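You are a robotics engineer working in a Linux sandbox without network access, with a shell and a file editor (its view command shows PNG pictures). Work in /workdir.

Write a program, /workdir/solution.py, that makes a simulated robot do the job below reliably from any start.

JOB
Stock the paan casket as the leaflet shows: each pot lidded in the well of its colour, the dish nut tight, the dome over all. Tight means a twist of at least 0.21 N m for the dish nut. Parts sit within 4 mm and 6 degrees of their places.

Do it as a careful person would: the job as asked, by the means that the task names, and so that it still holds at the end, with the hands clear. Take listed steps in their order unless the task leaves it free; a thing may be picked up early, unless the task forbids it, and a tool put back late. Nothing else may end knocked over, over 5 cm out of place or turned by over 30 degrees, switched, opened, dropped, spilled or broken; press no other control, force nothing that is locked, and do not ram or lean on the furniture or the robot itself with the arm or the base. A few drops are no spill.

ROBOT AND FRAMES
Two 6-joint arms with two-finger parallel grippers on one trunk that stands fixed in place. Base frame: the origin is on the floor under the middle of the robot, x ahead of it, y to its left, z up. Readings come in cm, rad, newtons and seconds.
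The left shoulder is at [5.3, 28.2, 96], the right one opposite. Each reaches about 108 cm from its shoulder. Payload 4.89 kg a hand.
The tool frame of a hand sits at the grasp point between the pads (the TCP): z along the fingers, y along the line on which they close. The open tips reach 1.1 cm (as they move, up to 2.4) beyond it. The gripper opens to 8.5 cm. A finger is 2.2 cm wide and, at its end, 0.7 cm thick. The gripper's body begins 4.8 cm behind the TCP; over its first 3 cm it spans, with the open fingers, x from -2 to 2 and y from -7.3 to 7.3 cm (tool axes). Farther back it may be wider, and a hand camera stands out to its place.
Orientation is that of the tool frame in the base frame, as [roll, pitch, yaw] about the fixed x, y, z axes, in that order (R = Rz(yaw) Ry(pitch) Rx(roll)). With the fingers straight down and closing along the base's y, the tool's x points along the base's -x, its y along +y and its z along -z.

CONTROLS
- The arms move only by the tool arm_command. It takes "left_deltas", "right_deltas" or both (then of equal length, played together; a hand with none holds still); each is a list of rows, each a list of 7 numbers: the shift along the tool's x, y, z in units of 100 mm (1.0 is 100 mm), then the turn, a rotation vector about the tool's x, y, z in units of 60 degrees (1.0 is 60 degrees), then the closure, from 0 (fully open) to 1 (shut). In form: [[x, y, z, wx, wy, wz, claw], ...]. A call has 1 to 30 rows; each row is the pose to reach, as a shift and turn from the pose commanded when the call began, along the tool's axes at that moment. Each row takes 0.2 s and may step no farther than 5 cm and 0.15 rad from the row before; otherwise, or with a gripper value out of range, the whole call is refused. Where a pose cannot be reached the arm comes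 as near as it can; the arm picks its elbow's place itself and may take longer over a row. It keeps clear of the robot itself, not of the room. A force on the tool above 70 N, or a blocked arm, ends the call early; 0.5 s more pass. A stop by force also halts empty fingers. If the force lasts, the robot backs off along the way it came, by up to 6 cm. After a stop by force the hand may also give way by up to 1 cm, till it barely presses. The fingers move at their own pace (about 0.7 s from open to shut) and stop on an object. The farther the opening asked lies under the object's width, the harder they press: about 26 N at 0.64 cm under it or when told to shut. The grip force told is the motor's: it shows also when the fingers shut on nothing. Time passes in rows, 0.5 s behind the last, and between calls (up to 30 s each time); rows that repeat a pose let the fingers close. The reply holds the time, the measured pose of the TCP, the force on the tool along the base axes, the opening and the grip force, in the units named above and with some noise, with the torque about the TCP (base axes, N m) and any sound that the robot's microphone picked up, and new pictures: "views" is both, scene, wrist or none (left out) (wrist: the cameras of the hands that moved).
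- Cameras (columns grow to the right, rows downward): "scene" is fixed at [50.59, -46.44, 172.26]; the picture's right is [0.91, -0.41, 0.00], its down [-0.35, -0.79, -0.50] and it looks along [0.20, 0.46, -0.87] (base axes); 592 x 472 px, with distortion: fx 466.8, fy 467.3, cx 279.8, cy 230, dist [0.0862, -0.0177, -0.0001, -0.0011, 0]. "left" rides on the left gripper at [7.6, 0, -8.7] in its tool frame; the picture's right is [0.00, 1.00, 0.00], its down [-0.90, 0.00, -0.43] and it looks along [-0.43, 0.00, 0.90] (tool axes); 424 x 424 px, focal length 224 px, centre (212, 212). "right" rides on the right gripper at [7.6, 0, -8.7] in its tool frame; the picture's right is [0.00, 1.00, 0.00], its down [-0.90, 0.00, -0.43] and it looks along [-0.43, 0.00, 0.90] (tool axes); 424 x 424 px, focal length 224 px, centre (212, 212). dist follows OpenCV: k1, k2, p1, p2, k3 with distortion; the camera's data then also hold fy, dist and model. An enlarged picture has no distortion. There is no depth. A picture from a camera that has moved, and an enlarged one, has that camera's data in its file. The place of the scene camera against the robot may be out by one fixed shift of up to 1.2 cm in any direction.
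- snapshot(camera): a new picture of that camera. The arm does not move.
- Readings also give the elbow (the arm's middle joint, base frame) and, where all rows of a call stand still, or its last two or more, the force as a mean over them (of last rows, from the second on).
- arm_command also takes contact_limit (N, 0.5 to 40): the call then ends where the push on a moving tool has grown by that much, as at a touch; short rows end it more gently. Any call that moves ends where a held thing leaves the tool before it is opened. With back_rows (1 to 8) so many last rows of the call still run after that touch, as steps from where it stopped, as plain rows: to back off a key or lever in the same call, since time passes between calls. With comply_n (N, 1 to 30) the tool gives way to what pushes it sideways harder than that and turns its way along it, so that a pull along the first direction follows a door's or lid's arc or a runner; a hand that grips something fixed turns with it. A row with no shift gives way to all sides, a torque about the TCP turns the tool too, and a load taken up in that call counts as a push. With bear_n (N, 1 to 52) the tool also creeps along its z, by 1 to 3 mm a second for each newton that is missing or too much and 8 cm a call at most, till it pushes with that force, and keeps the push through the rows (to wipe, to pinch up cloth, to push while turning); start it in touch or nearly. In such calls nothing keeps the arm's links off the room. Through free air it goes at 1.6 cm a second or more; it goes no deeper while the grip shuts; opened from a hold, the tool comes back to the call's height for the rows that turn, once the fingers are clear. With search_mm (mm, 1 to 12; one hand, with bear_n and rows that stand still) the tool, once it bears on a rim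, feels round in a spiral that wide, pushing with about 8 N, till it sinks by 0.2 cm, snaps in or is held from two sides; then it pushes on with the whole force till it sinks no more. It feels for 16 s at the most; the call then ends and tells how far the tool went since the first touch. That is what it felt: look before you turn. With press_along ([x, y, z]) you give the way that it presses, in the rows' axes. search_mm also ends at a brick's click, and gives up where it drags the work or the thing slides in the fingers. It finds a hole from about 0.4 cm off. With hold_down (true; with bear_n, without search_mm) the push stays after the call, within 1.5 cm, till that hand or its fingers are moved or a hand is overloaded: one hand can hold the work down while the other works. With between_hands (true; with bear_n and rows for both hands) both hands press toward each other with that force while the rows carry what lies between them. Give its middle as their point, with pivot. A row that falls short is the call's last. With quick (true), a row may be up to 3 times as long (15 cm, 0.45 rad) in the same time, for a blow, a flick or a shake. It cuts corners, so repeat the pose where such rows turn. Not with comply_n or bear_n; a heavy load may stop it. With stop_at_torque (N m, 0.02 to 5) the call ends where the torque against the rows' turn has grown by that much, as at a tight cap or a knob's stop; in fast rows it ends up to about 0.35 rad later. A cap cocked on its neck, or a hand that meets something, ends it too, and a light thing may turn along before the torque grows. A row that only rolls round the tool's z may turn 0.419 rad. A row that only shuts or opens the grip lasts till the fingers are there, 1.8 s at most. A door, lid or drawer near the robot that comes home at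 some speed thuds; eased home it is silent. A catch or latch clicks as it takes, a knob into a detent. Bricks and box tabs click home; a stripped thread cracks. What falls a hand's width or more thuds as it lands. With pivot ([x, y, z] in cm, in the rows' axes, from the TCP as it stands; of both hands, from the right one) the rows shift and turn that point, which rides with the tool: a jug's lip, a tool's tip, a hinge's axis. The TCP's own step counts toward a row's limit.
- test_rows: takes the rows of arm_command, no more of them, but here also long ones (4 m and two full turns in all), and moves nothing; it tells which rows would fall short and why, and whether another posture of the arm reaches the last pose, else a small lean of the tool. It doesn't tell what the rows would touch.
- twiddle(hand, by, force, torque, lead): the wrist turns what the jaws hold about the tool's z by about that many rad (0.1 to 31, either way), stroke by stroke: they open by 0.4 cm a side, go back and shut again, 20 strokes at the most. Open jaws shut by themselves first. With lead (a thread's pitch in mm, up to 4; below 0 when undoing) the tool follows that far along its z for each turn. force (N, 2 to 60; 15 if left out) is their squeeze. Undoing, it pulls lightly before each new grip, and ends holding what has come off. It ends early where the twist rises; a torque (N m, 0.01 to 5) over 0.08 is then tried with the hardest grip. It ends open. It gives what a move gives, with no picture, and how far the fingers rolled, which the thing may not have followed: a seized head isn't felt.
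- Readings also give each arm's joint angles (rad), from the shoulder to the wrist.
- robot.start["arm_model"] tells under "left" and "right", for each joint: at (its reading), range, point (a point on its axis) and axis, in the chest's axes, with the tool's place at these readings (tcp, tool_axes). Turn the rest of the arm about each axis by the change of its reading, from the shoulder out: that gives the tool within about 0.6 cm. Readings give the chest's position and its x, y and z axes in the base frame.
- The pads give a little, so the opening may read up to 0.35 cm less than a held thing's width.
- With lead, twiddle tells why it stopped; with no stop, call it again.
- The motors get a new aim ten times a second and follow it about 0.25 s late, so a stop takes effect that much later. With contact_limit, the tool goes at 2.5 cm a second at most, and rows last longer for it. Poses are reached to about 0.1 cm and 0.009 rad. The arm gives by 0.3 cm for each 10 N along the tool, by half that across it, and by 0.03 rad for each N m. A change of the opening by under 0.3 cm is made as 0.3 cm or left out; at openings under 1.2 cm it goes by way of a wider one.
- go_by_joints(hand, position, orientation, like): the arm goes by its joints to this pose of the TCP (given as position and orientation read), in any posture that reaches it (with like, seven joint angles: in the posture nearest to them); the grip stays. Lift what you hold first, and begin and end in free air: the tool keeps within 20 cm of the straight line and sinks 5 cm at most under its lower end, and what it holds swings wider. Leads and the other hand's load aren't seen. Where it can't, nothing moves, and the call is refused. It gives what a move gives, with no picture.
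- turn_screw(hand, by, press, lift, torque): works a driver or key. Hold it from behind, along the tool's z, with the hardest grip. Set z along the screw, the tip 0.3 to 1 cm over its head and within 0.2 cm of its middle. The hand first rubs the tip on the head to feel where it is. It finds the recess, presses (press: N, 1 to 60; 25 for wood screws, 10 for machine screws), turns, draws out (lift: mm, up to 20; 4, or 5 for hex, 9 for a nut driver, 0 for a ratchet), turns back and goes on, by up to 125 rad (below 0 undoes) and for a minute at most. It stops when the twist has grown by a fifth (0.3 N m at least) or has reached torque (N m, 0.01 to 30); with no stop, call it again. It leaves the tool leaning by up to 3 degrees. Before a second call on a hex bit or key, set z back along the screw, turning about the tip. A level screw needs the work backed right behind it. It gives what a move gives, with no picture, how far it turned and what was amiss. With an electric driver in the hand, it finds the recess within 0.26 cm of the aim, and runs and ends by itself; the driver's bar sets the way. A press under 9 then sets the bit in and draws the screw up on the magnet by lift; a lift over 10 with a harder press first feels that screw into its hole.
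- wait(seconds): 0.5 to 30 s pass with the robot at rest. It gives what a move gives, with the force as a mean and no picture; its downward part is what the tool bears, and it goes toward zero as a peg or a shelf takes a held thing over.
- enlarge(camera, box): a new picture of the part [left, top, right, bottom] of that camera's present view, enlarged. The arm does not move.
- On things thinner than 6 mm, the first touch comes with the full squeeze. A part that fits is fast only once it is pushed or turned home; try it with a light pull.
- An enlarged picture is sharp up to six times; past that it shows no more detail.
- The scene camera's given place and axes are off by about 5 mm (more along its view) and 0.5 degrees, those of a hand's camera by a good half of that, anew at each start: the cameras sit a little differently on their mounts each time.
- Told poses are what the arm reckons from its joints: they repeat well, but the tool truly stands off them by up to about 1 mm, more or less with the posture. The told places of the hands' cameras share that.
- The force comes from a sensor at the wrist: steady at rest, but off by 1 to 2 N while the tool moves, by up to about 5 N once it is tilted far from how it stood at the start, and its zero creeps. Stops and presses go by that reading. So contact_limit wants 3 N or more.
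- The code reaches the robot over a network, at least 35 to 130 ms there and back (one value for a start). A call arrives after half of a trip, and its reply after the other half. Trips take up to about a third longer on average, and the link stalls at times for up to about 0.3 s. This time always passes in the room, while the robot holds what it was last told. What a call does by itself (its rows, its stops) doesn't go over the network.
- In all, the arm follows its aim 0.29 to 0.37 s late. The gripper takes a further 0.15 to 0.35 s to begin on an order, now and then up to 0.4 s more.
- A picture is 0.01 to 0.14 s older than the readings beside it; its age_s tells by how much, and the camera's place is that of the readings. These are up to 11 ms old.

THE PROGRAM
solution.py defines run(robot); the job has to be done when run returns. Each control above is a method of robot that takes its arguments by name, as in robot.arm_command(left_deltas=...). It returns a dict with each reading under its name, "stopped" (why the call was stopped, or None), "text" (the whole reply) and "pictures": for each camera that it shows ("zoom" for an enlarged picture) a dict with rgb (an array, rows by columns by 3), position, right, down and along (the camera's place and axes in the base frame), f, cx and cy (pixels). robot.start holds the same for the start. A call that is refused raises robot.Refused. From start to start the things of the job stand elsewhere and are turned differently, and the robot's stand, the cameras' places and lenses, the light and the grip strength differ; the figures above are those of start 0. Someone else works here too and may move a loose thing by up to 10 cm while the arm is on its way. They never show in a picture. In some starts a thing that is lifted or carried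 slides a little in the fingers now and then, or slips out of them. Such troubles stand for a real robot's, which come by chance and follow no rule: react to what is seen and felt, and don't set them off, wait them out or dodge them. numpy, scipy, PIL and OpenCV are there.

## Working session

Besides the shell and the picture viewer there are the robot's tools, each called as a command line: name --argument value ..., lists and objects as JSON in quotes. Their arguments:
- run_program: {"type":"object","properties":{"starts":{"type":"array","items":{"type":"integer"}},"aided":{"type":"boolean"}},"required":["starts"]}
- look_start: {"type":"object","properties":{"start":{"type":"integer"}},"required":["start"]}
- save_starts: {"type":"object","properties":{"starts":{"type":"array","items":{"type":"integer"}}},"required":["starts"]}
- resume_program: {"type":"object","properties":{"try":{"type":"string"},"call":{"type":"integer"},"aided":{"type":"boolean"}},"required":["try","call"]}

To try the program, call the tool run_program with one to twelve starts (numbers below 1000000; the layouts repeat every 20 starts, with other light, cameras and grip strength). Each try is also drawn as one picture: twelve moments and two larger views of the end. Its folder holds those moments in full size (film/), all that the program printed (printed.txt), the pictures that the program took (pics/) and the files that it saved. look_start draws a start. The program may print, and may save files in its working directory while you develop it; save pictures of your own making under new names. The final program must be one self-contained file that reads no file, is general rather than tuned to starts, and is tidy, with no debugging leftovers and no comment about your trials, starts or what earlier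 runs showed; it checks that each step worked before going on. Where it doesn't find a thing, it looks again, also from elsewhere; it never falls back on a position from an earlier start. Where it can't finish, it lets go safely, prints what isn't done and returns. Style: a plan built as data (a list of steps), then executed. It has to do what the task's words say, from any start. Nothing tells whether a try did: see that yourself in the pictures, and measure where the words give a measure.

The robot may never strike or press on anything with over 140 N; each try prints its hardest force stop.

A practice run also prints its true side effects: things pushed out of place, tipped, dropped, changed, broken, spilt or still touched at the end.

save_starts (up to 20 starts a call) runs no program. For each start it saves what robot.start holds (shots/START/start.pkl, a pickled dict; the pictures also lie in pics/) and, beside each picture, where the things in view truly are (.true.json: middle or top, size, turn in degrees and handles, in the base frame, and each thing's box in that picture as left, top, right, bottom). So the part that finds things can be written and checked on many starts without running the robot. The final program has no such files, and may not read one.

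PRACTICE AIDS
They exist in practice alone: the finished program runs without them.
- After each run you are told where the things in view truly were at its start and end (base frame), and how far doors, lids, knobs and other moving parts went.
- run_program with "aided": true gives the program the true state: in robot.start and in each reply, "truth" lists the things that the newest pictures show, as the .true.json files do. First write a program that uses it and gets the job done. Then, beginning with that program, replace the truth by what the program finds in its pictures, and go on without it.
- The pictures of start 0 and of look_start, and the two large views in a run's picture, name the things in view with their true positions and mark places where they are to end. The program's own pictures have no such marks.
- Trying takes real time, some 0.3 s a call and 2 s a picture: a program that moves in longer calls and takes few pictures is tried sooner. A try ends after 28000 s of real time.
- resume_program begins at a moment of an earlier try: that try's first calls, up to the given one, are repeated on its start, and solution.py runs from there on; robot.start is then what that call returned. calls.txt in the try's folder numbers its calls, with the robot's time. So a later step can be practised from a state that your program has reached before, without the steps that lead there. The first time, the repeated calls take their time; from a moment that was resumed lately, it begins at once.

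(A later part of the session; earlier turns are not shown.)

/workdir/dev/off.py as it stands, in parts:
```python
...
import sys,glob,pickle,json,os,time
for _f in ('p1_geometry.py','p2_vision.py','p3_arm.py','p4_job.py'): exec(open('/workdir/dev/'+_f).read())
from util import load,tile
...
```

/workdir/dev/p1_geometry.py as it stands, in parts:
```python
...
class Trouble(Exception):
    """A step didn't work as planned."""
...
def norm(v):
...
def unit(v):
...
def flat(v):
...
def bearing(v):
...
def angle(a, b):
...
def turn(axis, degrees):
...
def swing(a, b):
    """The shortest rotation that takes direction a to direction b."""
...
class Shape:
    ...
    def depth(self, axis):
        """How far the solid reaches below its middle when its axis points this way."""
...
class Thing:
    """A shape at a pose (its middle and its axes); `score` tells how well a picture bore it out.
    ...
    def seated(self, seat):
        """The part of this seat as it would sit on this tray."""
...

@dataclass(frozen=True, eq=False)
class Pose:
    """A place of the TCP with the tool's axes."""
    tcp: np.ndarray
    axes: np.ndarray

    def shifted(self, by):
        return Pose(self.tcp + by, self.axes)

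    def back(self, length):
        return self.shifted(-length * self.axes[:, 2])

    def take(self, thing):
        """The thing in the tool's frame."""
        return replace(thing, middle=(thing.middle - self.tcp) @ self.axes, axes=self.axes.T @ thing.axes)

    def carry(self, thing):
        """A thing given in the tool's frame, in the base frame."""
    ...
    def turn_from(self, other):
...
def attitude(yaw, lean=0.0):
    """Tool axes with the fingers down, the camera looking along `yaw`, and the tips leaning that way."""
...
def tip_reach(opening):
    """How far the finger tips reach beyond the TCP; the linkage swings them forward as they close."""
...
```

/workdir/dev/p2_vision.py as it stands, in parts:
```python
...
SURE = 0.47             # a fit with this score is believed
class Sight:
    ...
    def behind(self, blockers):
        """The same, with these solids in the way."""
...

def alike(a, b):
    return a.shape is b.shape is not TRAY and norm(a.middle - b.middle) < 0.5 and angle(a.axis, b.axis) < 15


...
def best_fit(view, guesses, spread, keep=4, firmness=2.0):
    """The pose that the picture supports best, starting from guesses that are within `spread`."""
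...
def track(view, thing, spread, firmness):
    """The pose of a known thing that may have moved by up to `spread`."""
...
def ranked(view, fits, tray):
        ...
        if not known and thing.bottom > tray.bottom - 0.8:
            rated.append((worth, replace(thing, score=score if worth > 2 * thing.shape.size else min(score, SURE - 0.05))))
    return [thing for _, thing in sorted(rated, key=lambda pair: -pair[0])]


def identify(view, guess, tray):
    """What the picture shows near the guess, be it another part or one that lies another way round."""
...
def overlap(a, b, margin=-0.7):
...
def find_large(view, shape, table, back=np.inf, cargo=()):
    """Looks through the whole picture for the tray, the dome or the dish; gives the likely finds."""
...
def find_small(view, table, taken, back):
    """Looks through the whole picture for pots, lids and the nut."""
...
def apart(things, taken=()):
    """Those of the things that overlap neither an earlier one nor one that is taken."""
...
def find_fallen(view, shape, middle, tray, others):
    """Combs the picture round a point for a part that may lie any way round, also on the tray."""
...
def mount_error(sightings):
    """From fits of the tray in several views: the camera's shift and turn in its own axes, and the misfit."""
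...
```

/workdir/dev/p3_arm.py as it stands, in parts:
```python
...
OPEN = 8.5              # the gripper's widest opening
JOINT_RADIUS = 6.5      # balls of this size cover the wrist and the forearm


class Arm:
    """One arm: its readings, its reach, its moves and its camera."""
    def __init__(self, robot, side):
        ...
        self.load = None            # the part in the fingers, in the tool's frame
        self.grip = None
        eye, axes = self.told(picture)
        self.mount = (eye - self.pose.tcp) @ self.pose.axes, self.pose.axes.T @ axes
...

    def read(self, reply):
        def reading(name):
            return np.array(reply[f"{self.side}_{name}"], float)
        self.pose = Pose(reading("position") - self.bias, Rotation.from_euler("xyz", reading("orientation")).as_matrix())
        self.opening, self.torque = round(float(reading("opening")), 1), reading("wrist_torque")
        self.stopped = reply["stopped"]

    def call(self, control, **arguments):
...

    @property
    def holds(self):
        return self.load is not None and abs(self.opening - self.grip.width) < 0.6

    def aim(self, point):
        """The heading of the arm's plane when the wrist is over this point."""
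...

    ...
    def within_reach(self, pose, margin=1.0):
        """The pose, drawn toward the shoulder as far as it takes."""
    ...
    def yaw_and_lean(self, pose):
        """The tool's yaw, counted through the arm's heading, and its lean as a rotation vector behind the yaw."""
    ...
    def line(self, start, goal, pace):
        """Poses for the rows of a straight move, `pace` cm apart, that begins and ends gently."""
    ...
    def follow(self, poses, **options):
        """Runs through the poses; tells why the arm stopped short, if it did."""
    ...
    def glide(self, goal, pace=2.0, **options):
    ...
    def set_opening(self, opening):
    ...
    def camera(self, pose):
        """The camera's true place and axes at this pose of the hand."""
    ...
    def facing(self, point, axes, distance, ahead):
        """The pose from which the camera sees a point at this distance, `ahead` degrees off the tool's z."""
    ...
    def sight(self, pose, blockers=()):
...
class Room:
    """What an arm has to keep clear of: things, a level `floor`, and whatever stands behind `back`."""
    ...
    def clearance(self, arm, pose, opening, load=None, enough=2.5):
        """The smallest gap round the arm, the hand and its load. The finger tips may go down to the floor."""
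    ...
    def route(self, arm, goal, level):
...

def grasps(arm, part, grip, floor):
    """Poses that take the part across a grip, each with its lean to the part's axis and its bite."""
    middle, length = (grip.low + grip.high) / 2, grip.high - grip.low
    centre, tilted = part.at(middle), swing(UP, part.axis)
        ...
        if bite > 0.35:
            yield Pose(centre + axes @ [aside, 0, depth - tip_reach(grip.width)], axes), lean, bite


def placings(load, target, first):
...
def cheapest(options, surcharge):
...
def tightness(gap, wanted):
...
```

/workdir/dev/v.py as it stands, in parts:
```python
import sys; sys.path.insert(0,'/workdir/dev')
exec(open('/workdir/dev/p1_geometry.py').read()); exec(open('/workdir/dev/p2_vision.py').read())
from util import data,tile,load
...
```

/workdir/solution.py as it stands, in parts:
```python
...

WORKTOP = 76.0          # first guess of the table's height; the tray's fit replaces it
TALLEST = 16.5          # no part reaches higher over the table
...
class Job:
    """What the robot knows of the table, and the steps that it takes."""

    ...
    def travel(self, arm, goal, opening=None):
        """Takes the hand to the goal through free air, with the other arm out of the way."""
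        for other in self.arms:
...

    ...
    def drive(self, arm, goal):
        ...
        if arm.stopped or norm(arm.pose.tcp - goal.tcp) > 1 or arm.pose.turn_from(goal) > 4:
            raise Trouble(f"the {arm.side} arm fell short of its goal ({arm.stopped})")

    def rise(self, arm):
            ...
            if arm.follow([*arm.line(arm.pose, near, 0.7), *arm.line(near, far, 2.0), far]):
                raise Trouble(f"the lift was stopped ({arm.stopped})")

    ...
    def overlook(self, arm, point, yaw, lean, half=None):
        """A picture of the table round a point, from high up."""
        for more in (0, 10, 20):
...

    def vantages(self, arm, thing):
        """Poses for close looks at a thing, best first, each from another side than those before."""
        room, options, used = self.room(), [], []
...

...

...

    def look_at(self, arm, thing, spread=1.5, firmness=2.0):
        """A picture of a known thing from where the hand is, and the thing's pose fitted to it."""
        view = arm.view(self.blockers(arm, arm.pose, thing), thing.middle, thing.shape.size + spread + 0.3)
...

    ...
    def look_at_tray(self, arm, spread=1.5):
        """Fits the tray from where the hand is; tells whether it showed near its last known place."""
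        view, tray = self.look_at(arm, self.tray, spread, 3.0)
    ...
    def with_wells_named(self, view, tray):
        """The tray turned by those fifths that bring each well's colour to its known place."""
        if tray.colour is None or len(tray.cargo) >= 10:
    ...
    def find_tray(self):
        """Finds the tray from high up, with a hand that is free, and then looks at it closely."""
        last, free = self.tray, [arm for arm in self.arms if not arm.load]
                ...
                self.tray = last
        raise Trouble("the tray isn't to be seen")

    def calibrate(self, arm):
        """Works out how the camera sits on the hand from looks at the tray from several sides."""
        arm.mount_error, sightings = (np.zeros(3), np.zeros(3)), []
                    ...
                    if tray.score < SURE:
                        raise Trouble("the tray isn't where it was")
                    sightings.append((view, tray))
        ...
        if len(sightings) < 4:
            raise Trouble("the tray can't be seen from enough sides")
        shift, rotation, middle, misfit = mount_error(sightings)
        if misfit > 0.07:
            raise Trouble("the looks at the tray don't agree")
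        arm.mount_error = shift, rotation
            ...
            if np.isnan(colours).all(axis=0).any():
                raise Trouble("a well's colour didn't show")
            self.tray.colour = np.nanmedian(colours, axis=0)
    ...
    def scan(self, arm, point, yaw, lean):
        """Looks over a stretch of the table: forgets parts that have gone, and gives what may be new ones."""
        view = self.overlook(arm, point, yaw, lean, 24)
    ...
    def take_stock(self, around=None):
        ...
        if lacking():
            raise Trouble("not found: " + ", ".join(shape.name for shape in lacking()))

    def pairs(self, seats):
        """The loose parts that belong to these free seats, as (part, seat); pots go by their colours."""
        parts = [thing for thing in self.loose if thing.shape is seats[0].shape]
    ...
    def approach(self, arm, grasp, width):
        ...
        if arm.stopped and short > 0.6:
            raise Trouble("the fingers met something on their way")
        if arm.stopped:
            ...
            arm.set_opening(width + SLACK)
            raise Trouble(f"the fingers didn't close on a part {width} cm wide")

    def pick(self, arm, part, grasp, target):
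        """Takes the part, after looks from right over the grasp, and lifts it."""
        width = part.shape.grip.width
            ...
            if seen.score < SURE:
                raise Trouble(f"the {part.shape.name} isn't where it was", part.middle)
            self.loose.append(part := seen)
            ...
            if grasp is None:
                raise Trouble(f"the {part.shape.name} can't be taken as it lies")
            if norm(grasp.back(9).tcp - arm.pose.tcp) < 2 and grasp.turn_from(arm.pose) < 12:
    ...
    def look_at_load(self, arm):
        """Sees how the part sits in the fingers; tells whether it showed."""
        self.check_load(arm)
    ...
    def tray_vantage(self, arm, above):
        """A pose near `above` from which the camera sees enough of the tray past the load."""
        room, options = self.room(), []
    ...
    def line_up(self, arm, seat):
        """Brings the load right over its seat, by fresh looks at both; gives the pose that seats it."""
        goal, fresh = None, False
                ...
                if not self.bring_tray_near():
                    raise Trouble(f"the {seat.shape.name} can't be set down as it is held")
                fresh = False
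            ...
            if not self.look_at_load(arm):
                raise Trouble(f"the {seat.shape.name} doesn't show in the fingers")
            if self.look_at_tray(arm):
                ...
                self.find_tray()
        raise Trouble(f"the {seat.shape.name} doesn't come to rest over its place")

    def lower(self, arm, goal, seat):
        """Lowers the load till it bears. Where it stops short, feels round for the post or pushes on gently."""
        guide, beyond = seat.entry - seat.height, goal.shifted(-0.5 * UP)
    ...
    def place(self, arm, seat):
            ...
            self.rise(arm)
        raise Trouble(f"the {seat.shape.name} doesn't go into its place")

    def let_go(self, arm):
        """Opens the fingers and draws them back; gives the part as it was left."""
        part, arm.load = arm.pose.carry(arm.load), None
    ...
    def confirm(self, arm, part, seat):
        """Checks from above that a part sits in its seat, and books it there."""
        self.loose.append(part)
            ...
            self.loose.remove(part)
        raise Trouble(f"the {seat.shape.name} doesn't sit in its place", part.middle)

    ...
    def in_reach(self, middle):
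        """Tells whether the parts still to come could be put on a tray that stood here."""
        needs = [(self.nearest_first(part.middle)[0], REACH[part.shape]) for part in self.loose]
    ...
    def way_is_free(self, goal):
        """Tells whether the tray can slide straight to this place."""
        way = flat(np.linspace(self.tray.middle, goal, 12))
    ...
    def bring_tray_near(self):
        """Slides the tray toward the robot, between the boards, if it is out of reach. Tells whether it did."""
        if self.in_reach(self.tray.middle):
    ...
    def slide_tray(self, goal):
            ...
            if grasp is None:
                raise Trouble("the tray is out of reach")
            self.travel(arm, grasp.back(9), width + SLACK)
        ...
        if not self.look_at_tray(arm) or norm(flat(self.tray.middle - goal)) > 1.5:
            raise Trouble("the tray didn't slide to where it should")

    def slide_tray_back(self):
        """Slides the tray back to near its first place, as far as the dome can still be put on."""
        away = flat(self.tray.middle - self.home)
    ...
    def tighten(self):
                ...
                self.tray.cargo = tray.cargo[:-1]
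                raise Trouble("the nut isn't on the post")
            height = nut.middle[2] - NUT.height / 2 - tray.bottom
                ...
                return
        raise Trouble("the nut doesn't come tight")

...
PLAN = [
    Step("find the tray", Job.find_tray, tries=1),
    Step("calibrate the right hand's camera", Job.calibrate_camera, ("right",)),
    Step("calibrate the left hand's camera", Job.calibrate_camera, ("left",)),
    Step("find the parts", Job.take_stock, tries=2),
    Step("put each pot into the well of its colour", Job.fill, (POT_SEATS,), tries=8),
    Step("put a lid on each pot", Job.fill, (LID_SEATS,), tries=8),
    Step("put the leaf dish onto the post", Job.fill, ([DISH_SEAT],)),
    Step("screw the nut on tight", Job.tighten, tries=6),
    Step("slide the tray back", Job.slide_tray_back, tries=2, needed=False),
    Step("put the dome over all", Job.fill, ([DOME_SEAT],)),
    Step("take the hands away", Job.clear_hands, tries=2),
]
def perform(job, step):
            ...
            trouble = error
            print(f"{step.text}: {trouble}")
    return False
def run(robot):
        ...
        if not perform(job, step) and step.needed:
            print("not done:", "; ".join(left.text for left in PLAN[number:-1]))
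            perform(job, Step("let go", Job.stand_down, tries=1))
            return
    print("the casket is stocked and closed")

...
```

```bash
cd /workdir/runs && for r in 010_start0 010_start1 010_start6 010_start14 010_start19; do echo == $r; grep -A200 "STEP screw" $r/log.txt | grep -E "twiddle|bears|look .*<nut|STEP slide" | cut -c1-260 | head -12; done; ls 010_start0 | grep -v -E "^v0|^state" 
```

```text
== 010_start0
 697.2 #310   look right <nut [ 81.98 -35.99  77.35] t1 s0.77> moved [ 0.06 -0.05 -0.15]  | err [ 0.08  0.01 -0.15] tilt 0 
 762.8 #330    look right <nut [ 78.   -31.23  77.41] t0 s0.69> moved [-0.17 -0.23  0.23]  | err [ 0.   -0.13 -0.09] tilt 0 
 767.4 #332   look right <nut [ 77.97 -31.05  77.4 ] t0 s0.77> moved [-0.03  0.18 -0.01]  | err [-0.03  0.05 -0.1 ] tilt 0 
 803.2 #350   look right <nut [78.17  9.16 85.33] t0 s0.75> moved [ 0.   -0.04 -0.02]  | err [-0.03 -0.04 -0.07] tilt 0 
 806.8 #354  look right <nut [78.17  9.19 85.37] t1 s0.73> moved [0.05 0.03 0.26]  | err [-0.03 -0.01 -0.03] tilt 0 
 883.5 #359    . twiddle [[hand right] [by 25] [lead 1.25] [torque 0.30]] [78.13, 9.09, 86.56] F [-0.7, 0.6, -0.1] T [-0.07, -0.11, 0.02] o 3.87  ['fingers rolled: 18.326', 'strokes: 7']
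 949.0 #360    . twiddle [[hand right] [by 25] [lead 1.25] [torque 0.30]] [78.16, 9.14, 86.25] F [-0.8, 0.3, -0.2] T [-0.03, -0.13, 0.02] o 3.87  ['fingers rolled: 15.708', 'strokes: 6']
 984.2 #361    . twiddle [[hand right] [by 25] [lead 1.25] [torque 0.30]] [78.11, 9.16, 86.22] F [-0.6, 0.7, -0.4] T [-0.11, -0.1, 0.02] o 3.87 the twist at the wrist rose to the torque asked for ['fingers rolled: 3.526', 'strokes: 4']
 990.7 #366  look right <nut [78.08  9.19 84.59] t1 s0.75> moved [ 0.06  0.04 -0.51]  | err [-0.02 -0.01 -0.11] tilt 0 
1019.6 #382    = bears_twist False
1031.8 #383    . twiddle [[hand right] [by 25] [lead 1.25] [torque 0.30]] [78.01, 9.18, 86.16] F [-0.4, 0.6, -0.4] T [-0.07, -0.06, 0.03] o 4.0 the twist at the wrist rose to the torque asked for ['fingers rolled: 0.017', 'strokes: 2']
1038.4 #388  look right <nut [78.08  9.17 84.61] t0 s0.72> moved [ 0.05  0.04 -0.52]  | err [-0.02 -0.03 -0.09] tilt 0 
== 010_start1
 884.1 #364   look right <nut [ 86.1  -10.09  77.46] t90 s0.66> moved [-0.06  0.09  0.14]  | err [0.1  0.11 0.16] tilt 90 
 922.5 #383   look right <nut [80.2   6.15 85.61] t0 s0.78> moved [-0.06 -0.06  0.01]  | err [0.2  0.05 0.21] tilt 0 
 927.9 #387  look right <nut [80.22  6.17 85.42] t0 s0.74> moved [0.03 0.02 0.24]  | err [0.22 0.07 0.02] tilt 0 
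1003.7 #392    . twiddle [[hand right] [by 25] [lead 1.25] [torque 0.30]] [80.07, 6.09, 86.69] F [1.1, 0.5, -0.4] T [-0.07, 0.17, -0.04] o 4.09  ['fingers rolled: 18.326', 'strokes: 7']
1066.8 #393    . twiddle [[hand right] [by 25] [lead 1.25] [torque 0.30]] [80.08, 6.06, 86.45] F [1.4, 1.0, -0.2] T [-0.13, 0.18, -0.03] o 3.89  ['fingers rolled: 15.708', 'strokes: 6']
1101.9 #394    . twiddle [[hand right] [by 25] [lead 1.25] [torque 0.30]] [80.16, 6.09, 86.38] F [1.1, 0.6, -0.4] T [-0.07, 0.13, -0.04] o 3.89 the twist at the wrist rose to the torque asked for ['fingers rolled: 3.63', 'strokes: 4']
1108.1 #399  look right <nut [80.22  6.15 84.64] t1 s0.75> moved [ 0.03  0.02 -0.51]  | err [ 0.22  0.15 -0.06] tilt 0 
1137.3 #415    = bears_twist True
1140.9 #417  STEP slide the tray back
== 010_start6
 811.1 #340   look right <nut [ 83.8  -50.2   77.41] t1 s0.75> moved [ 0.13  0.12 -0.06]  | err [ 0.2  -0.1  -0.09] tilt 0 
 847.9 #358   look right <nut [77.27 -6.05 85.39] t0 s0.78> moved [-0.05  0.    0.06]  | err [ 0.17 -0.05 -0.01] tilt 0 
 851.6 #362  look right <nut [77.27 -6.04 85.4 ] t1 s0.77> moved [ 0.04 -0.02  0.25]  | err [ 0.17 -0.04  0.  ] tilt 0 
 928.7 #367    . twiddle [[hand right] [by 25] [lead 1.25] [torque 0.30]] [77.11, -6.09, 86.73] F [-1.2, 1.2, -0.8] T [-0.16, -0.16, 0.0] o 3.97  ['fingers rolled: 18.326', 'strokes: 7']
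 993.1 #368    . twiddle [[hand right] [by 25] [lead 1.25] [torque 0.30]] [77.2, -6.05, 86.46] F [-1.0, 0.4, -1.2] T [-0.06, -0.13, -0.01] o 3.87  ['fingers rolled: 15.708', 'strokes: 6']
1030.3 #369    . twiddle [[hand right] [by 25] [lead 1.25] [torque 0.30]] [77.17, -6.07, 86.39] F [-1.5, 1.1, -0.6] T [-0.15, -0.2, -0.01] o 3.87 the twist at the wrist rose to the torque asked for ['fingers rolled: 4.171', 'strokes: 4']
1036.6 #374  look right <nut [77.28 -6.09 84.61] t0 s0.77> moved [ 0.04 -0.03 -0.5 ]  | err [ 0.18  0.01 -0.09] tilt 0 
1066.4 #390    = bears_twist False
1079.3 #391    . twiddle [[hand right] [by 25] [lead 1.25] [torque 0.30]] [77.27, -6.07, 86.2] F [-1.4, 1.1, -0.7] T [-0.15, -0.19, -0.01] o 4.08 the twist at the wrist rose to the torque asked for ['fingers rolled: 0.314', 'strokes: 2']
1085.8 #396  look right <nut [77.26 -6.02 84.63] t0 s0.77> moved [ 0.04 -0.02 -0.51]  | err [ 0.16 -0.02 -0.07] tilt 0 
1099.3 #402    = bears_twist True
1103.0 #404  STEP slide the tray back
== 010_start14
1062.1 #425   look right <nut [ 77.62 -49.45  77.15] t52 s0.71> moved [ 0.16 -0.14 -0.29]  | err [0.02 0.15 0.05] tilt 51 
1098.8 #444   look right <nut [73.73 -5.52 85.55] t0 s0.79> moved [ 0.05 -0.01 -0.  ]  | err [0.13 0.18 0.15] tilt 0 
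1103.0 #448  look right <nut [73.66 -5.54 85.53] t0 s0.76> moved [0.01 0.   0.23]  | err [0.06 0.16 0.13] tilt 0 
1180.8 #453    . twiddle [[hand right] [by 25] [lead 1.25] [torque 0.30]] [73.54, -5.65, 86.8] F [0.2, 0.3, 0.1] T [-0.01, 0.02, -0.01] o 3.88  ['fingers rolled: 18.326', 'strokes: 7']
1246.8 #454    . twiddle [[hand right] [by 25] [lead 1.25] [torque 0.30]] [73.65, -5.6, 86.53] F [0.5, 0.8, 0.2] T [-0.11, 0.07, -0.01] o 3.88  ['fingers rolled: 15.708', 'strokes: 6']
1283.3 #455    . twiddle [[hand right] [by 25] [lead 1.25] [torque 0.30]] [73.61, -5.59, 86.51] F [0.2, 0.7, 0.1] T [-0.09, 0.04, -0.01] o 3.88 the twist at the wrist rose to the torque asked for ['fingers rolled: 3.508', 'strokes: 4']
1289.6 #460  look right <nut [73.64 -5.47 84.74] t0 s0.76> moved [ 0.01  0.01 -0.54]  | err [0.04 0.13 0.04] tilt 0 
1319.2 #476    = bears_twist False
1331.8 #477    . twiddle [[hand right] [by 25] [lead 1.25] [torque 0.30]] [73.68, -5.55, 86.37] F [0.0, 1.5, 0.6] T [-0.2, -0.01, 0.0] o 3.96 the twist at the wrist rose to the torque asked for ['fingers rolled: 0.0', 'strokes: 2']
1338.3 #482  look right <nut [73.61 -5.42 84.74] t0 s0.77> moved [ 0.01  0.01 -0.55]  | err [0.11 0.18 0.04] tilt 0 
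1368.5 #498    = bears_twist False
1380.9 #499    . twiddle [[hand right] [by 25] [lead 1.25] [torque 0.30]] [73.68, -5.48, 86.32] F [0.2, 1.3, -0.1] T [-0.18, 0.03, -0.01] o 4.08 the twist at the wrist rose to the torque asked for ['fingers rolled: 0.14', 'strokes: 2']
== 010_start19
 712.7 #319   look right <nut [ 65.68 -50.9   76.81] t11 s0.76> moved [-0.11 -0.08 -0.04]  | err [-0.02 -0.    0.01] tilt 11 
 767.9 #339   look right <nut [65.76 -5.18 85.47] t0 s0.74> moved [-0.07 -0.02  0.04]  | err [0.06 0.02 0.07] tilt 0 
 771.7 #343  look right <nut [65.75 -5.18 85.47] t0 s0.74> moved [-0.   -0.01  0.2 ]  | err [0.05 0.02 0.07] tilt 0 
 848.2 #348    . twiddle [[hand right] [by 25] [lead 1.25] [torque 0.30]] [65.58, -5.21, 86.7] F [-0.3, -0.7, -0.8] T [0.1, -0.02, -0.02] o 3.88  ['fingers rolled: 18.326', 'strokes: 7']
 912.8 #349    . twiddle [[hand right] [by 25] [lead 1.25] [torque 0.30]] [65.58, -5.24, 86.41] F [0.4, -0.8, -0.4] T [0.12, 0.08, -0.02] o 3.88  ['fingers rolled: 15.708', 'strokes: 6']
 948.3 #350    . twiddle [[hand right] [by 25] [lead 1.25] [torque 0.30]] [65.63, -5.14, 86.29] F [0.6, -0.4, -0.8] T [0.07, 0.09, -0.02] o 3.92 the twist at the wrist rose to the torque asked for ['fingers rolled: 3.63', 'strokes: 4']
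 954.9 #355  look right <nut [65.73 -5.13 84.71] t0 s0.74> moved [-0.   -0.   -0.55]  | err [0.03 0.07 0.01] tilt 0 
 984.2 #371    = bears_twist False
 996.4 #372    . twiddle [[hand right] [by 25] [lead 1.25] [torque 0.30]] [65.86, -5.12, 86.23] F [0.4, -0.1, -0.7] T [0.0, 0.09, -0.01] o 4.12 the twist at the wrist rose to the torque asked for ['fingers rolled: 0.157', 'strokes: 2']
1002.4 #377  look right <nut [65.67 -5.07 84.72] t0 s0.75> moved [-0.   -0.01 -0.56]  | err [0.07 0.03 0.02] tilt 0 
1031.1 #393    = bears_twist False
1043.7 #394    . twiddle [[hand right] [by 25] [lead 1.25] [torque 0.30]] [65.65, -5.1, 86.25] F [0.8, 0.2, -0.6] T [0.0, 0.13, -0.02] o 4.12 the twist at the wrist rose to the torque asked for ['fingers rolled: 0.157', 'strokes: 2']
calls.txt
film
film.png
log.txt
pics
printed.txt
solution.py
```

```bash
cd /workdir/runs && ls 011_start19 | head -30; cut -c1-330 011_start19/log.txt | grep -E "twiddle|roll" | head -12; cut -c1-400 011_start19/printed.txt | head -40
```

```text
calls.txt
film
film.png
log.txt
pics
printed.txt
solution.py
```

```bash
cd /workdir/runs && head -c 2500 011_start19/log.txt; echo; head -c 1500 011_start19/printed.txt; echo; tail -30 011_start19/solution.py | cut -c1-220
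```

```text
   0.0 #1  zero [-0.18  0.04  0.  ] nut -26.0 tray -87.0 z [65.6, -5.1, 84.7] keys False time_s: 965.9
left_position: [46.96, 47.99, 108.02]
left_orientation: [3.141, 0.003, 3.14]
left_wrist_force: [0.1, -0.5, 0.6]
left_mean force: [0.05, -0.39, 0.48]
left_wrist_torque: [0.07, 0.01, -0.02]
left_opening: 8.48
left_gripper_force: 0.1
left_joint angles: [-0.476, -0.232, 0.0, 1.936, 1.707, 1.569, -0.478]
left_elbow: [-2.39, 36.91, 137.41]
right_position: [65.74, -5.1, 86.27]
right_orientation: [3.136, 0.002, -2.783]
right_wrist_force: [1.2, -2.3, 0.2]
right_mean force: [0.88, -1.11, -0.2]
right_wrist_torque: [-0.18, 0.04, 0.0]
right_opening: 2.81
right_gripper_force: 20.5
right_joint angles: [0.36, 0.632, 0.0, 1.471, 2.103, 1.566, 0.002]
right_elbow: [29.19, -32.5, 130.31]
right joints allow a turn about the tool's z of: [2.967, -2.967]
chest position: [0.01, 0.01, 96.0]
chest axes: [[1.0, 0.0, 0.0], [0.0, 1.0, 0.0], [0.0, 0.0, 1.0]]
 967.6 #2  plain 0 yaw 19.7 T [-0.1   0.01  0.14] 
 969.1 #3  plain 1 yaw 18.5 T [-0.04  0.08  0.13] 
 970.6 #5  plain 2 yaw 17.3 T [0.14 0.16 0.08] nut -26.0 tray -87.0 z [65.6, -5.1, 84.7] keys False
 972.3 #6  plain 3 yaw 16.2 T [0.17 0.11 0.07] 
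 973.8 #7  plain 4 yaw 14.9 T [0.11 0.05 0.07] 
 975.3 #9  plain 5 yaw 13.7 T [0.15 0.13 0.06] nut -26.0 tray -87.0 z [65.6, -5.1, 84.7] keys False
 977.0 #10  plain 6 yaw 12.3 T [-0.05  0.12  0.07] 
 978.5 #11  plain 7 yaw 11.1 T [-0.01  0.04  0.08] 
 980.0 #13  plain 8 yaw 10.1 T [0.07 0.1  0.04] nut -26.0 tray -87.0 z [65.6, -5.1, 84.7] keys False
 981.6 #14  plain 9 yaw 8.7 T [-0.13  0.07  0.02] 
 983.2 #15  plain 10 yaw 7.6 T [0.03 0.09 0.  ] 
 984.7 #17  plain 11 yaw 6.1 T [-0.06  0.07  0.  ] nut -26.0 tray -87.0 z [65.6, -5.1, 84.7] keys False
 987.4 #18    . wait [[seconds 2]] [65.82, -5.11, 86.25] F [1.3, -3.1, 0.1] T [-0.13, 0.09, -0.03] o 2.72  
 987.4 #18  wait [-0.13, 0.09, -0.03]
 988.7 #19    opening 4.2 -> 4.2
 988.7 #20  zero [0.07 0.08 0.  ] nut -26.0 tray -87.0 z [65.6, -5.1, 84.7] keys False
 990.8 #21    opening 0 -> 2.7
 990.8 #22  zero [-0.09  0.08 -0.06] nut -26.0 tray -87.0 z [65.6, -5.1, 84.7] keys False
 992.4 #23  fast 0 yaw 2.3 T [-0.04  0.15 -0.06] 
 994.0 #24  fast 1 yaw -1.8 T [-0.15  0.08  0.11] 
 995.5 #26  fast 2 yaw -5.2 T [-0.04  0.17  0.27] nut -26.0 tray -87.0 z [65.6, -5.1, 84.7] keys False
 997.1 #27  fast 3 yaw -9.1 T [0.01 0.14 0.26] 
 998.6 #28  fast 4 yaw -13.2 T [ 0.   -0.01  0.25] 
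1000.2 #30  fast 5 yaw -17.5 T [0.03 0.05 0.22] nut -28.0 

        job,first=_load(RESUME,robot); _S['n']=int(RESUME.split('_')[-2])
    else: job=Job(robot)
    try:
        for number,step in list(enumerate(PLAN))[first:globals().get('UNTIL',99)]:
            _S['number']=number; log('STEP',step.text); _dump(job,'s%d'%number)
            if not perform(job,step) and step.needed:
                print('not done',step.text); perform(job,Step('let go',Job.stand_down,tries=1)); return
        print('done at',_S['t'],'s, calls',_S['n'])
    except Exception:
        log(traceback.format_exc()); print(traceback.format_exc()[-500:])
def run(robot):
    robot=_Robot(robot); job,_=_load('/workdir/runs/010_start19/state_%s_s7.pkl'%X7,robot)
    arm=job.arms[0]; arm.bias=np.zeros(3); arm.read(robot.start); arm.asked=0
    def tr():
        r=robot.enlarge(camera='right',box=[112,112,312,312]); d={t['name']:t for t in r['truth']}
        return 'nut %s tray %s z %s keys %s'%(d['dish nut']['yaw'],d['paan casket tray']['yaw'],d['dish nut']['centre'],'right_position' in r)
    def turns(tag,n,deg,**o):
        for i in range(n):
            arm.follow([Pose(arm.pose.tcp,arm.pose.axes@turn(UP,d)) for d in (deg/2,deg,deg,deg)],**o)
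            log(tag,i,'yaw %.1f'%bearing(-arm.pose.axes[:,0]),'T',arm.torque,tr() if i%3==2 else '')
    log('zero',arm.torque,tr(),robot.start['text'])
    turns('plain',12,1.2)
    r=robot.wait(seconds=2); log('wait',r['right_wrist_torque'])
    arm.set_opening(4.2); log('zero',arm.torque,tr()); arm.set_opening(0); log('zero',arm.torque,tr())
    turns('fast',6,4.0)
    arm.set_opening(4.2); log('zero',arm.torque,tr()); arm.set_opening(0); log('zero',arm.torque,tr())
    turns('bear',9,3.0,bear_n=15)
    arm.set_opening(4.2); log('zero',arm.torque,tr()); arm.set_opening(0); log('zero',arm.torque,tr())
    turns('back',15,-1.5)
X7='317'
```

```bash
cd /workdir/runs && grep -B6 -A8 "left the tool" 010_start12/log.txt | cut -c1-250 | head -70; cat ../dev/a3.py | head -60
```

```text
 268.4 #91   grasp right <pot [ 57.34 -50.2   78.34] t0 s0.81 c[-0.44 -0.5 ]> [0.65 ([ 57.34 -50.2   80.3 ] yaw-24 lean0)] beta 0 cpu 0.2
 274.3 #93     . arm_command [[contact_limit 6]] [57.38, -50.2, 82.07] F [-0.5, 0.0, 0.1] T [-0.02, -0.05, 0.0] o 5.39  
 277.4 #94     . arm_command [[contact_limit 3.50]] [57.29, -50.18, 80.35] F [-0.2, 0.0, 0.4] T [-0.03, -0.02, 0.0] o 5.39  
 279.5 #95     opening 0 -> 4.0
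 282.7 #97   load <pot [ 57.32 -50.13  88.77] t0 s0.74 c[-0.44 -0.5 ]> in hand [-0.08  0.05  2.01] [ 0.01  0.   -1.  ] o 4.0  | err [-0.08  0.07 -0.13] tilt 0 blue p
 282.7 #97  > place right seat:pot4
 288.4 #98      . arm_command [] [83.28, -3.21, 90.78] F [-0.3, 0.2, 0.1] T [-0.06, -0.05, -0.01] o 2.15 stopped in row 24 (right hand): the held thing left the tool; the commanded pose is now the measured one ['heard: thud']
 288.4 #98    TROUBLE the right arm fell short of its goal (stopped in row 24 (right hand): the held thing left the tool; the commanded pose is now the measured one) None
 288.4 #98  > recover the right arm fell short of its goal (stopped in row 24 (right hand): the held thing left the tool; the commanded pose is now the measured one)
 288.4 #98   > find_tray
 295.7 #102    look right <tray [78.83 -1.22 80.56] t0 s0.72> moved [ 0.    0.06 -0.04]  | err [-0.07 -0.02 -0.04] tilt 0 
 295.7 #102   > scan right [83.28 -3.21 77.05] 17.74 5
 298.9 #104     cand <pot [90.67 20.73 78.7 ] t43 s0.25>  | err [12.47 27.13 -0.1 ] tilt 75 blue p
 298.9 #104   > inspect <pot [90.67 20.73 78.7 ] t43 s0.25>
 321.6 #108    look left <pot [92.5  20.35 78.71] t34 s0.13> moved [ 1.83 -0.38  0.01]  | err [14.3  26.75 -0.09] tilt 75 blue p
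 329.0 #110    look left <pot [90.33 21.05 79.48] t56 s0.29> moved [-0.33  0.33  0.77]  | err [12.13 27.45  0.68] tilt 75 blue p
 329.0 #110     = None 
--
 923.1 #343  > pick right <pot [ 62.43 -22.68  78.38] t0 s0.86 c[0.07 0.07]> ([ 62.43 -22.68  80.34] yaw6 lean0) <pot [78.43 -6.1  78.11] t0 s0.00>
 926.9 #345   look right <pot [ 62.36 -22.7   78.36] t0 s0.86 c[0.07 0.07]> moved [-0.07 -0.02 -0.02]  | err [-0.14  0.   -0.14] tilt 0 white 
 926.9 #345   grasp right <pot [ 62.36 -22.7   78.36] t0 s0.86 c[0.07 0.07]> [0.69 ([ 62.36 -22.7   80.32] yaw6 lean0)] beta 0 cpu 0.2
 932.8 #347     . arm_command [[contact_limit 6]] [62.38, -22.73, 82.13] F [-0.6, 0.2, 0.4] T [-0.03, -0.1, 0.01] o 5.48  
 935.8 #348     . arm_command [[contact_limit 3.50]] [62.37, -22.71, 80.28] F [-0.4, 0.1, -0.1] T [-0.01, -0.05, 0.02] o 5.48  
 937.7 #349     opening 0 -> 4.0
 940.4 #350     . arm_command [] [62.34, -22.72, 89.93] F [-0.7, 0.4, -0.2] T [-0.05, -0.09, -0.02] o 0.93 stopped in row 11 (right hand): the held thing left the tool; the commanded pose is now the measured one 
 940.4 #350   TROUBLE the lift was stopped (stopped in row 11 (right hand): the held thing left the tool; the commanded pose is now the measured one) None
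 940.4 #350  > recover the lift was stopped (stopped in row 11 (right hand): the held thing left the tool; the commanded pose is now the measured one)
 940.4 #350   > find_tray
 949.0 #354    look right <tray [78.85 -1.2  80.57] t0 s0.71> moved [ 0.01  0.09 -0.05]  | err [-0.05 -0.   -0.03] tilt 0 
 949.0 #354   > scan right [ 62.34 -22.72  77.05] 5.89 5
 952.8 #356     cand <pot [ 62.42 -23.06  78.6 ] t162 s0.74>  | err [0.42 0.14 0.1 ] tilt 0 white 
 952.8 #356     cand <pot [68.01 -1.51 78.72] t60 s0.36>  | err [-10.29   4.99  -0.08] tilt 77 blue p
 952.8 #356     cand <pot [ 75.41 -12.    78.81] t70 s0.29>  | err [-2.89 -5.5   0.01] tilt 77 blue p
 952.8 #356     cand <nut [ 59.65 -20.04  77.67] t93 s0.22>  | err [-10.75  -0.44   0.57] tilt 46 
 952.8 #356   > inspect <pot [ 62.42 -23.06  78.6 ] t162 s0.74>
exec(open('/workdir/dev/off.py').read())
import re
from multiprocessing import Pool
def evidence(view,thing,blockers):
    view.blockers=blockers
    weights=edge_equations(view,thing,max(1.0,0.025*view.scale(thing.middle)))[3]
    return (weights-0.35).sum()*max(thing.shape.size/30,3/view.scale(thing.middle))
def gain(view,thing,tray):
    view.blockers=[]
    tray=refine(view,tray,0.1,3.0)
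    return evidence(view,thing,tray.solids()), evidence(view,tray,[thing])-evidence(view,tray,[])
def work(d):
    r=Run(d); out=[]
    lines=open(r.d+'/log.txt').read().split('\n')
    for i,l in enumerate(lines):
        if '> confirm' in l and ('<pot' in l or '<lid' in l):
            m=[re.search(r'#(\d+) +look (\w+) <tray',x) for x in lines[i:i+5]]; m=[x for x in m if x]
            if not m: continue
            n,side=int(m[0][1]),m[0][2]; job=r.job(n); v=r.view(n,side,8.5,job); tray=job.tray
            for seat in POT_SEATS+LID_SEATS:
                have=seat in tray.cargo
                if seat.shape is LID and POT_SEATS[seat.well] not in tray.cargo: continue
                if seat.shape is POT and LID_SEATS[seat.well] in tray.cargo: continue
                t=replace(tray,cargo=tuple(c for c in tray.cargo if c!=seat)); v.blockers=t.solids()
                g=tray.seated(seat)
                if v.share(g)<0.7: continue
                f=track(v,g,1.0,0.5)
                out.append((seat.shape.name,have,f.score,merit(v,f),metal_share(v,f),norm(f.middle-g.middle),*(q:=gain(v,f,t)),sum(q)))
    return out
if __name__=='__main__':
    res=sum(map(work,['010_start%d'%s for s in(0,1,6,14,19)]),[])
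    for sh in('pot','lid'):
        for have in(True,False):
            a=np.array([x[2:] for x in res if x[0]==sh and x[1]==have])
            print(sh,have,len(a)); 
            for k,nm in enumerate(('score','merit','metal','moved','own','hid','gain')): print('   ',nm,np.percentile(a[:,k],[0,5,25,50,75,95,100]))
```

```bash
cd /workdir/dev && python - <<'EOF'
import re
s=open('p3_arm.py').read()
s=s.replace('''        self.grip = None
        eye, axes''','''        self.grip = None            # and the stretch of it that they hold
        eye, axes''')
s=s.replace('''    @property
    def holds(self):
        return self.load is not None and abs(self.opening - self.grip.width) < 0.6

''','''    def check_load(self):
        if abs(self.opening - self.grip.width) > 0.6:
            raise Trouble(f"the {self.load.shape.name} has slipped from its grip")

''')
s=s.replace('''        self.pose = Pose(reading("position") - self.bias, Rotation.from_euler("xyz", reading("orientation")).as_matrix())
''','''        axes = Rotation.from_euler("xyz", reading("orientation")).as_matrix()
        self.pose = Pose(reading("position") - self.bias, axes)
''')
s=s.replace('''        self.opening, self.torque = round(float(reading("opening")), 1), reading("wrist_torque")
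        self.stopped = reply["stopped"]
''','''        self.opening, self.stopped = round(float(reading("opening")), 1), reply["stopped"]
''')
s=s.replace('''def grasps(arm, part, grip, floor):
    """Poses that take the part across a grip, each with its lean to the part's axis and its bite."""
''','''@dataclass(frozen=True, eq=False)
class Grasp:
    """A pose in which an arm takes a part by a grip, with its lean from the part's axis and the pads' bite."""
    arm: Arm
    pose: Pose
    grip: Grip
    lean: float
    bite: float

    @property
    def opening(self):
        return self.grip.width + self.grip.slack


def grasps(arm, part, grip, floor):
    """The ways to take the part across a grip with the finger tips above the floor."""
''')
s=s.replace('''            yield Pose(centre + axes @ [aside, 0, depth - tip_reach(grip.width)], axes), lean, bite
''','''            tcp = centre + axes @ [aside, 0, depth - tip_reach(grip.width)]
            yield Grasp(arm, Pose(tcp, axes), grip, lean, bite)


def righting_lean(load):
    """The lean of the hand that stands its load upright, and the nearest one at which it can set it down."""
    lean = np.degrees(np.arctan2(-load.axis[0], -load.axis[2]))
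    return lean, np.clip(lean, *HAND_LEANS)
''')
s=s.replace('''JOINT_RADIUS = 6.5      # balls of this size cover the wrist and the forearm
''','''JOINT_RADIUS = 6.5      # balls of this size cover the wrist and the forearm
HAND_LEANS = (-58, 38)  # beyond these leans the wrist or the camera meets the table
''')
open('p3_arm.py','w').write(s)
EOF
cat > p4_job.py <<'EOF'


# ---------------------------------------------------------------- the job

WORKTOP = 76.0          # first guess of the table's height; the tray's fit replaces it
TALLEST = 16.5          # no part reaches higher over the table
CARRY = 11.0            # loads and finger tips travel this high over the table, clear of the post
DEPTH = 19.0            # the work area ends this far behind the tray; the leaflet and the crockery stand there
TWISTS = (0.3, 0.25)    # N m for the nut; the second serves where the pads or the tray slip before the first
RELEASE = 0.6           # the fingers open by this much to let a seated part go
REACH = {POT: 1.0, LID: -2.0, DISH: 1.0, NUT: 1.0, DOME: -6.0}   # stretch to spare straight over the post


class Job:
    """What the robot knows of the table, and the steps that it takes."""

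    def __init__(self, robot):
        self.arms = [Arm(robot, "right"), Arm(robot, "left")]
        self.table = WORKTOP
        self.tray = None
        self.home = None            # where the tray stood when first seen
        self.slid = False
        self.loose = []             # parts that lie about
        self.guesses = []           # what may be parts, still to be looked at closely
        self.astray = None          # where a part was last known to be before it went missing
        self.vacated = []           # parts as they lay before they were taken
        self.missed = []            # poses of grasps that failed

    # ---- what stands where

    @property
    def back(self):
        return np.inf if self.home is None else self.home[0] + DEPTH

    def things(self, *but):
        return [thing for thing in (self.tray, *self.loose, *self.guesses) if thing and thing not in but]

    def missing(self, shape, *more):
        known = [*self.loose, *(self.tray.cargo if self.tray else ()), *(arm.load for arm in self.arms if arm.load)]
        return shape.count - sum(thing.shape is shape for thing in (*known, *more))

    def lacking(self):
        return [shape for shape in PARTS if self.missing(shape) > 0]

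    def skyline_known(self):
        return all(self.missing(shape, *self.guesses) <= 0 for shape in (DOME, DISH))

    def room(self, *but):
        return Room(self.things(*but), self.table + (BOARD if self.skyline_known() else TALLEST), self.back)

    def blockers(self, arm, pose, *but):
        solids = [solid for thing in self.things(*but) for solid in thing.solids()]
        return solids + ([pose.carry(arm.load)] if arm.load and arm.load not in but else [])

    def nearest_first(self, point):
        return sorted(self.arms, key=lambda arm: norm(flat(point - arm.base)))

    def sits(self, part, seat):
        off = part.middle - self.tray.seated(seat).middle
        return norm(flat(off)) < 0.3 and abs(off[2]) < 0.35 and part.tilt < (9 if seat.shape is NUT else 5)

    def lose(self, part):
        """Strikes a part off the books, to be searched for round its last place."""
        self.loose.remove(part)
        self.astray = part.middle

    # ---- getting about

    def travel(self, arm, goal, opening=None):
        """Takes the hand to the goal through free air, with the other arm out of the way."""
        for other in self.arms:
            if other is not arm and norm(other.pose.tcp - self.parking(other).tcp) > 3:
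                self.drive(other, self.parking(other))
        if opening is not None:
            arm.asked = min(opening, OPEN)
        self.drive(arm, goal)

    def parking(self, arm):
        place = flat(arm.base) + [41, 6 * arm.sign, self.table + 32]
        axes = attitude(0)
        return Pose(place, swing(axes @ arm.load.axis, UP) @ axes if arm.load else axes)

    def drive(self, arm, goal):
        points = self.room().route(arm, goal, self.table + CARRY)
        pace = 2.5 if arm.load else 4.0
        arm.follow([pose for a, b in zip(points, points[1:]) for pose in arm.line(a, b, pace)] + [goal])
        if not arm.stopped and norm(arm.pose.tcp - goal.tcp) > 0.25:
            arm.glide(goal)
        if arm.stopped or norm(arm.pose.tcp - goal.tcp) > 1 or arm.pose.turn_from(goal) > 4:
            raise Trouble(f"the {arm.side} arm fell short of its goal ({arm.stopped})")

    def rise(self, arm, level=CARRY):
        """Lifts the hand straight out of its work, till the tips or the load are this high over the table."""
        lowest = arm.pose.carry(arm.load).bottom if arm.load else arm.pose.tcp[2] - 2.5
        height = self.table + level - lowest
        if height > 0.3:
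            near = arm.pose.shifted(min(height, 2.0) * UP) if arm.load else arm.pose.back(min(height, 3.0))
            far = arm.within_reach(near.shifted((arm.pose.tcp[2] + height - near.tcp[2]) * UP), 0.3)
            if arm.follow([*arm.line(arm.pose, near, 0.7), *arm.line(near, far, 2.0), far]):
                raise Trouble(f"the lift was stopped ({arm.stopped})")

    # ---- looking

    def overlook(self, arm, point, yaw, lean, half=None):
        """A picture of the table round a point, from high up."""
        for more in (0, 10, 20):
            pose = arm.facing(point, attitude(yaw, lean + more), 48, 12)
            if arm.spare(pose) > 1:
                break
        self.travel(arm, arm.within_reach(pose), OPEN)
        return arm.view((), point if half else None, half)

    def vantages(self, arm, thing):
        """Poses for close looks at a thing, best first, each from another side than those before."""
        room, options, used = self.room(), [], []
        nearest = 16 + 2 * thing.shape.size
        for yaw, lean, farther in itertools.product(range(-90, 91, 30), (0, 12, 25), (0, 6, 13)):
            pose = arm.facing(thing.middle, attitude(arm.aim(thing.middle) + yaw, lean), nearest + farther, 18)
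            slant = angle(arm.camera(pose)[0] - thing.middle, thing.axis)
            if arm.spare(pose) > 1:
                cost = 0.05 * abs(slant - (44 if thing.shape in SMALL else 25)) + 0.08 * farther
                options.append((cost + 0.006 * pose.turn_from(arm.pose), pose))

        def hindrance(pose):
            if room.clearance(arm, pose, OPEN) < 2.0 or any(pose.turn_from(other) < 40 for other in used):
                return np.inf
            return 4 * (1 - arm.sight(pose, self.blockers(arm, pose, thing)).share(thing))

        while pose := cheapest(options, hindrance)[1]:
            used.append(pose)
            yield pose

    def close_up(self, arm, thing, spread):
        return arm.view(self.blockers(arm, arm.pose, thing), thing.middle, thing.shape.size + spread + 0.3)

    def look_at(self, arm, thing, spread=1.5, firmness=2.0):
        """A picture of a known thing from where the hand is, and the thing's pose fitted to it."""
        view = self.close_up(arm, thing, spread)
        return view, track(view, thing, spread, firmness)

    def inspect(self, guess):
        """Looks closely at what may be a part; gives what it is, or nothing. An odd find has to show twice."""
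        for arm in self.nearest_first(guess.middle):
            last, blanks = None, 0
            for pose in itertools.islice(self.vantages(arm, guess), 4):
                self.travel(arm, pose, OPEN)
                view = self.close_up(arm, guess, 2.0)
                thing = identify(view, last or guess, self.tray)
                if thing.score < SURE:
                    blanks += 1
                    if blanks > 1 or thing.score < 0.25 and last is None:
                        return None
                    continue
                again = last is not None and alike(thing, last, 0.8)
                colour = view.colour(thing) if 32 < angle(view.eye - thing.middle, thing.axis) < 148 else None
                last = replace(thing, colour=last.colour if colour is None and again else colour)
                plain = (thing.score > 0.6 and thing.tilt < 40 and thing.bottom < self.table + BOARD + 0.5
                         and not overlap(thing, self.tray, 1))
                if (plain or again) and (thing.shape is not POT or last.colour is not None):
                    return last
        return None

    def look_at_tray(self, arm, spread=1.5):
        """Fits the tray from where the hand is; tells whether it showed near its last known place."""
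        view, tray = self.look_at(arm, self.tray, spread, 3.0)
        if tray.score >= SURE:
            self.tray = self.with_wells_named(view, tray)
        return tray.score >= SURE

    def look_at_load(self, arm):
        """Sees how the part sits in the fingers; tells whether it showed."""
        arm.check_load()
        part = arm.pose.carry(arm.load)
        view = arm.view(self.blockers(arm, arm.pose, arm.load), part.middle, part.shape.size + 1.2)
        fit = track(view, part, 1.0, 0.5)
        if fit.score < 0.5:
            guesses = [replace(part, middle=part.middle + deeper * arm.pose.axes[:, 2],
                               axes=turn(arm.pose.axes[:, 1], pitch) @ part.axes)
                       for deeper in (-0.5, 0.5, 1.0) for pitch in range(-45, 46, 9)]
            fit = max(fit, best_fit(view, guesses, 1.2, 4, 0.5), key=lambda t: t.score)
        if fit.score > 0.35:
            arm.load = arm.pose.take(fit)
        return fit.score > 0.35

    @staticmethod
    def well_colours(view, tray):
        solids = tray.solids()
        colours = [view.colour(well, solids) for well in solids[1:6]]
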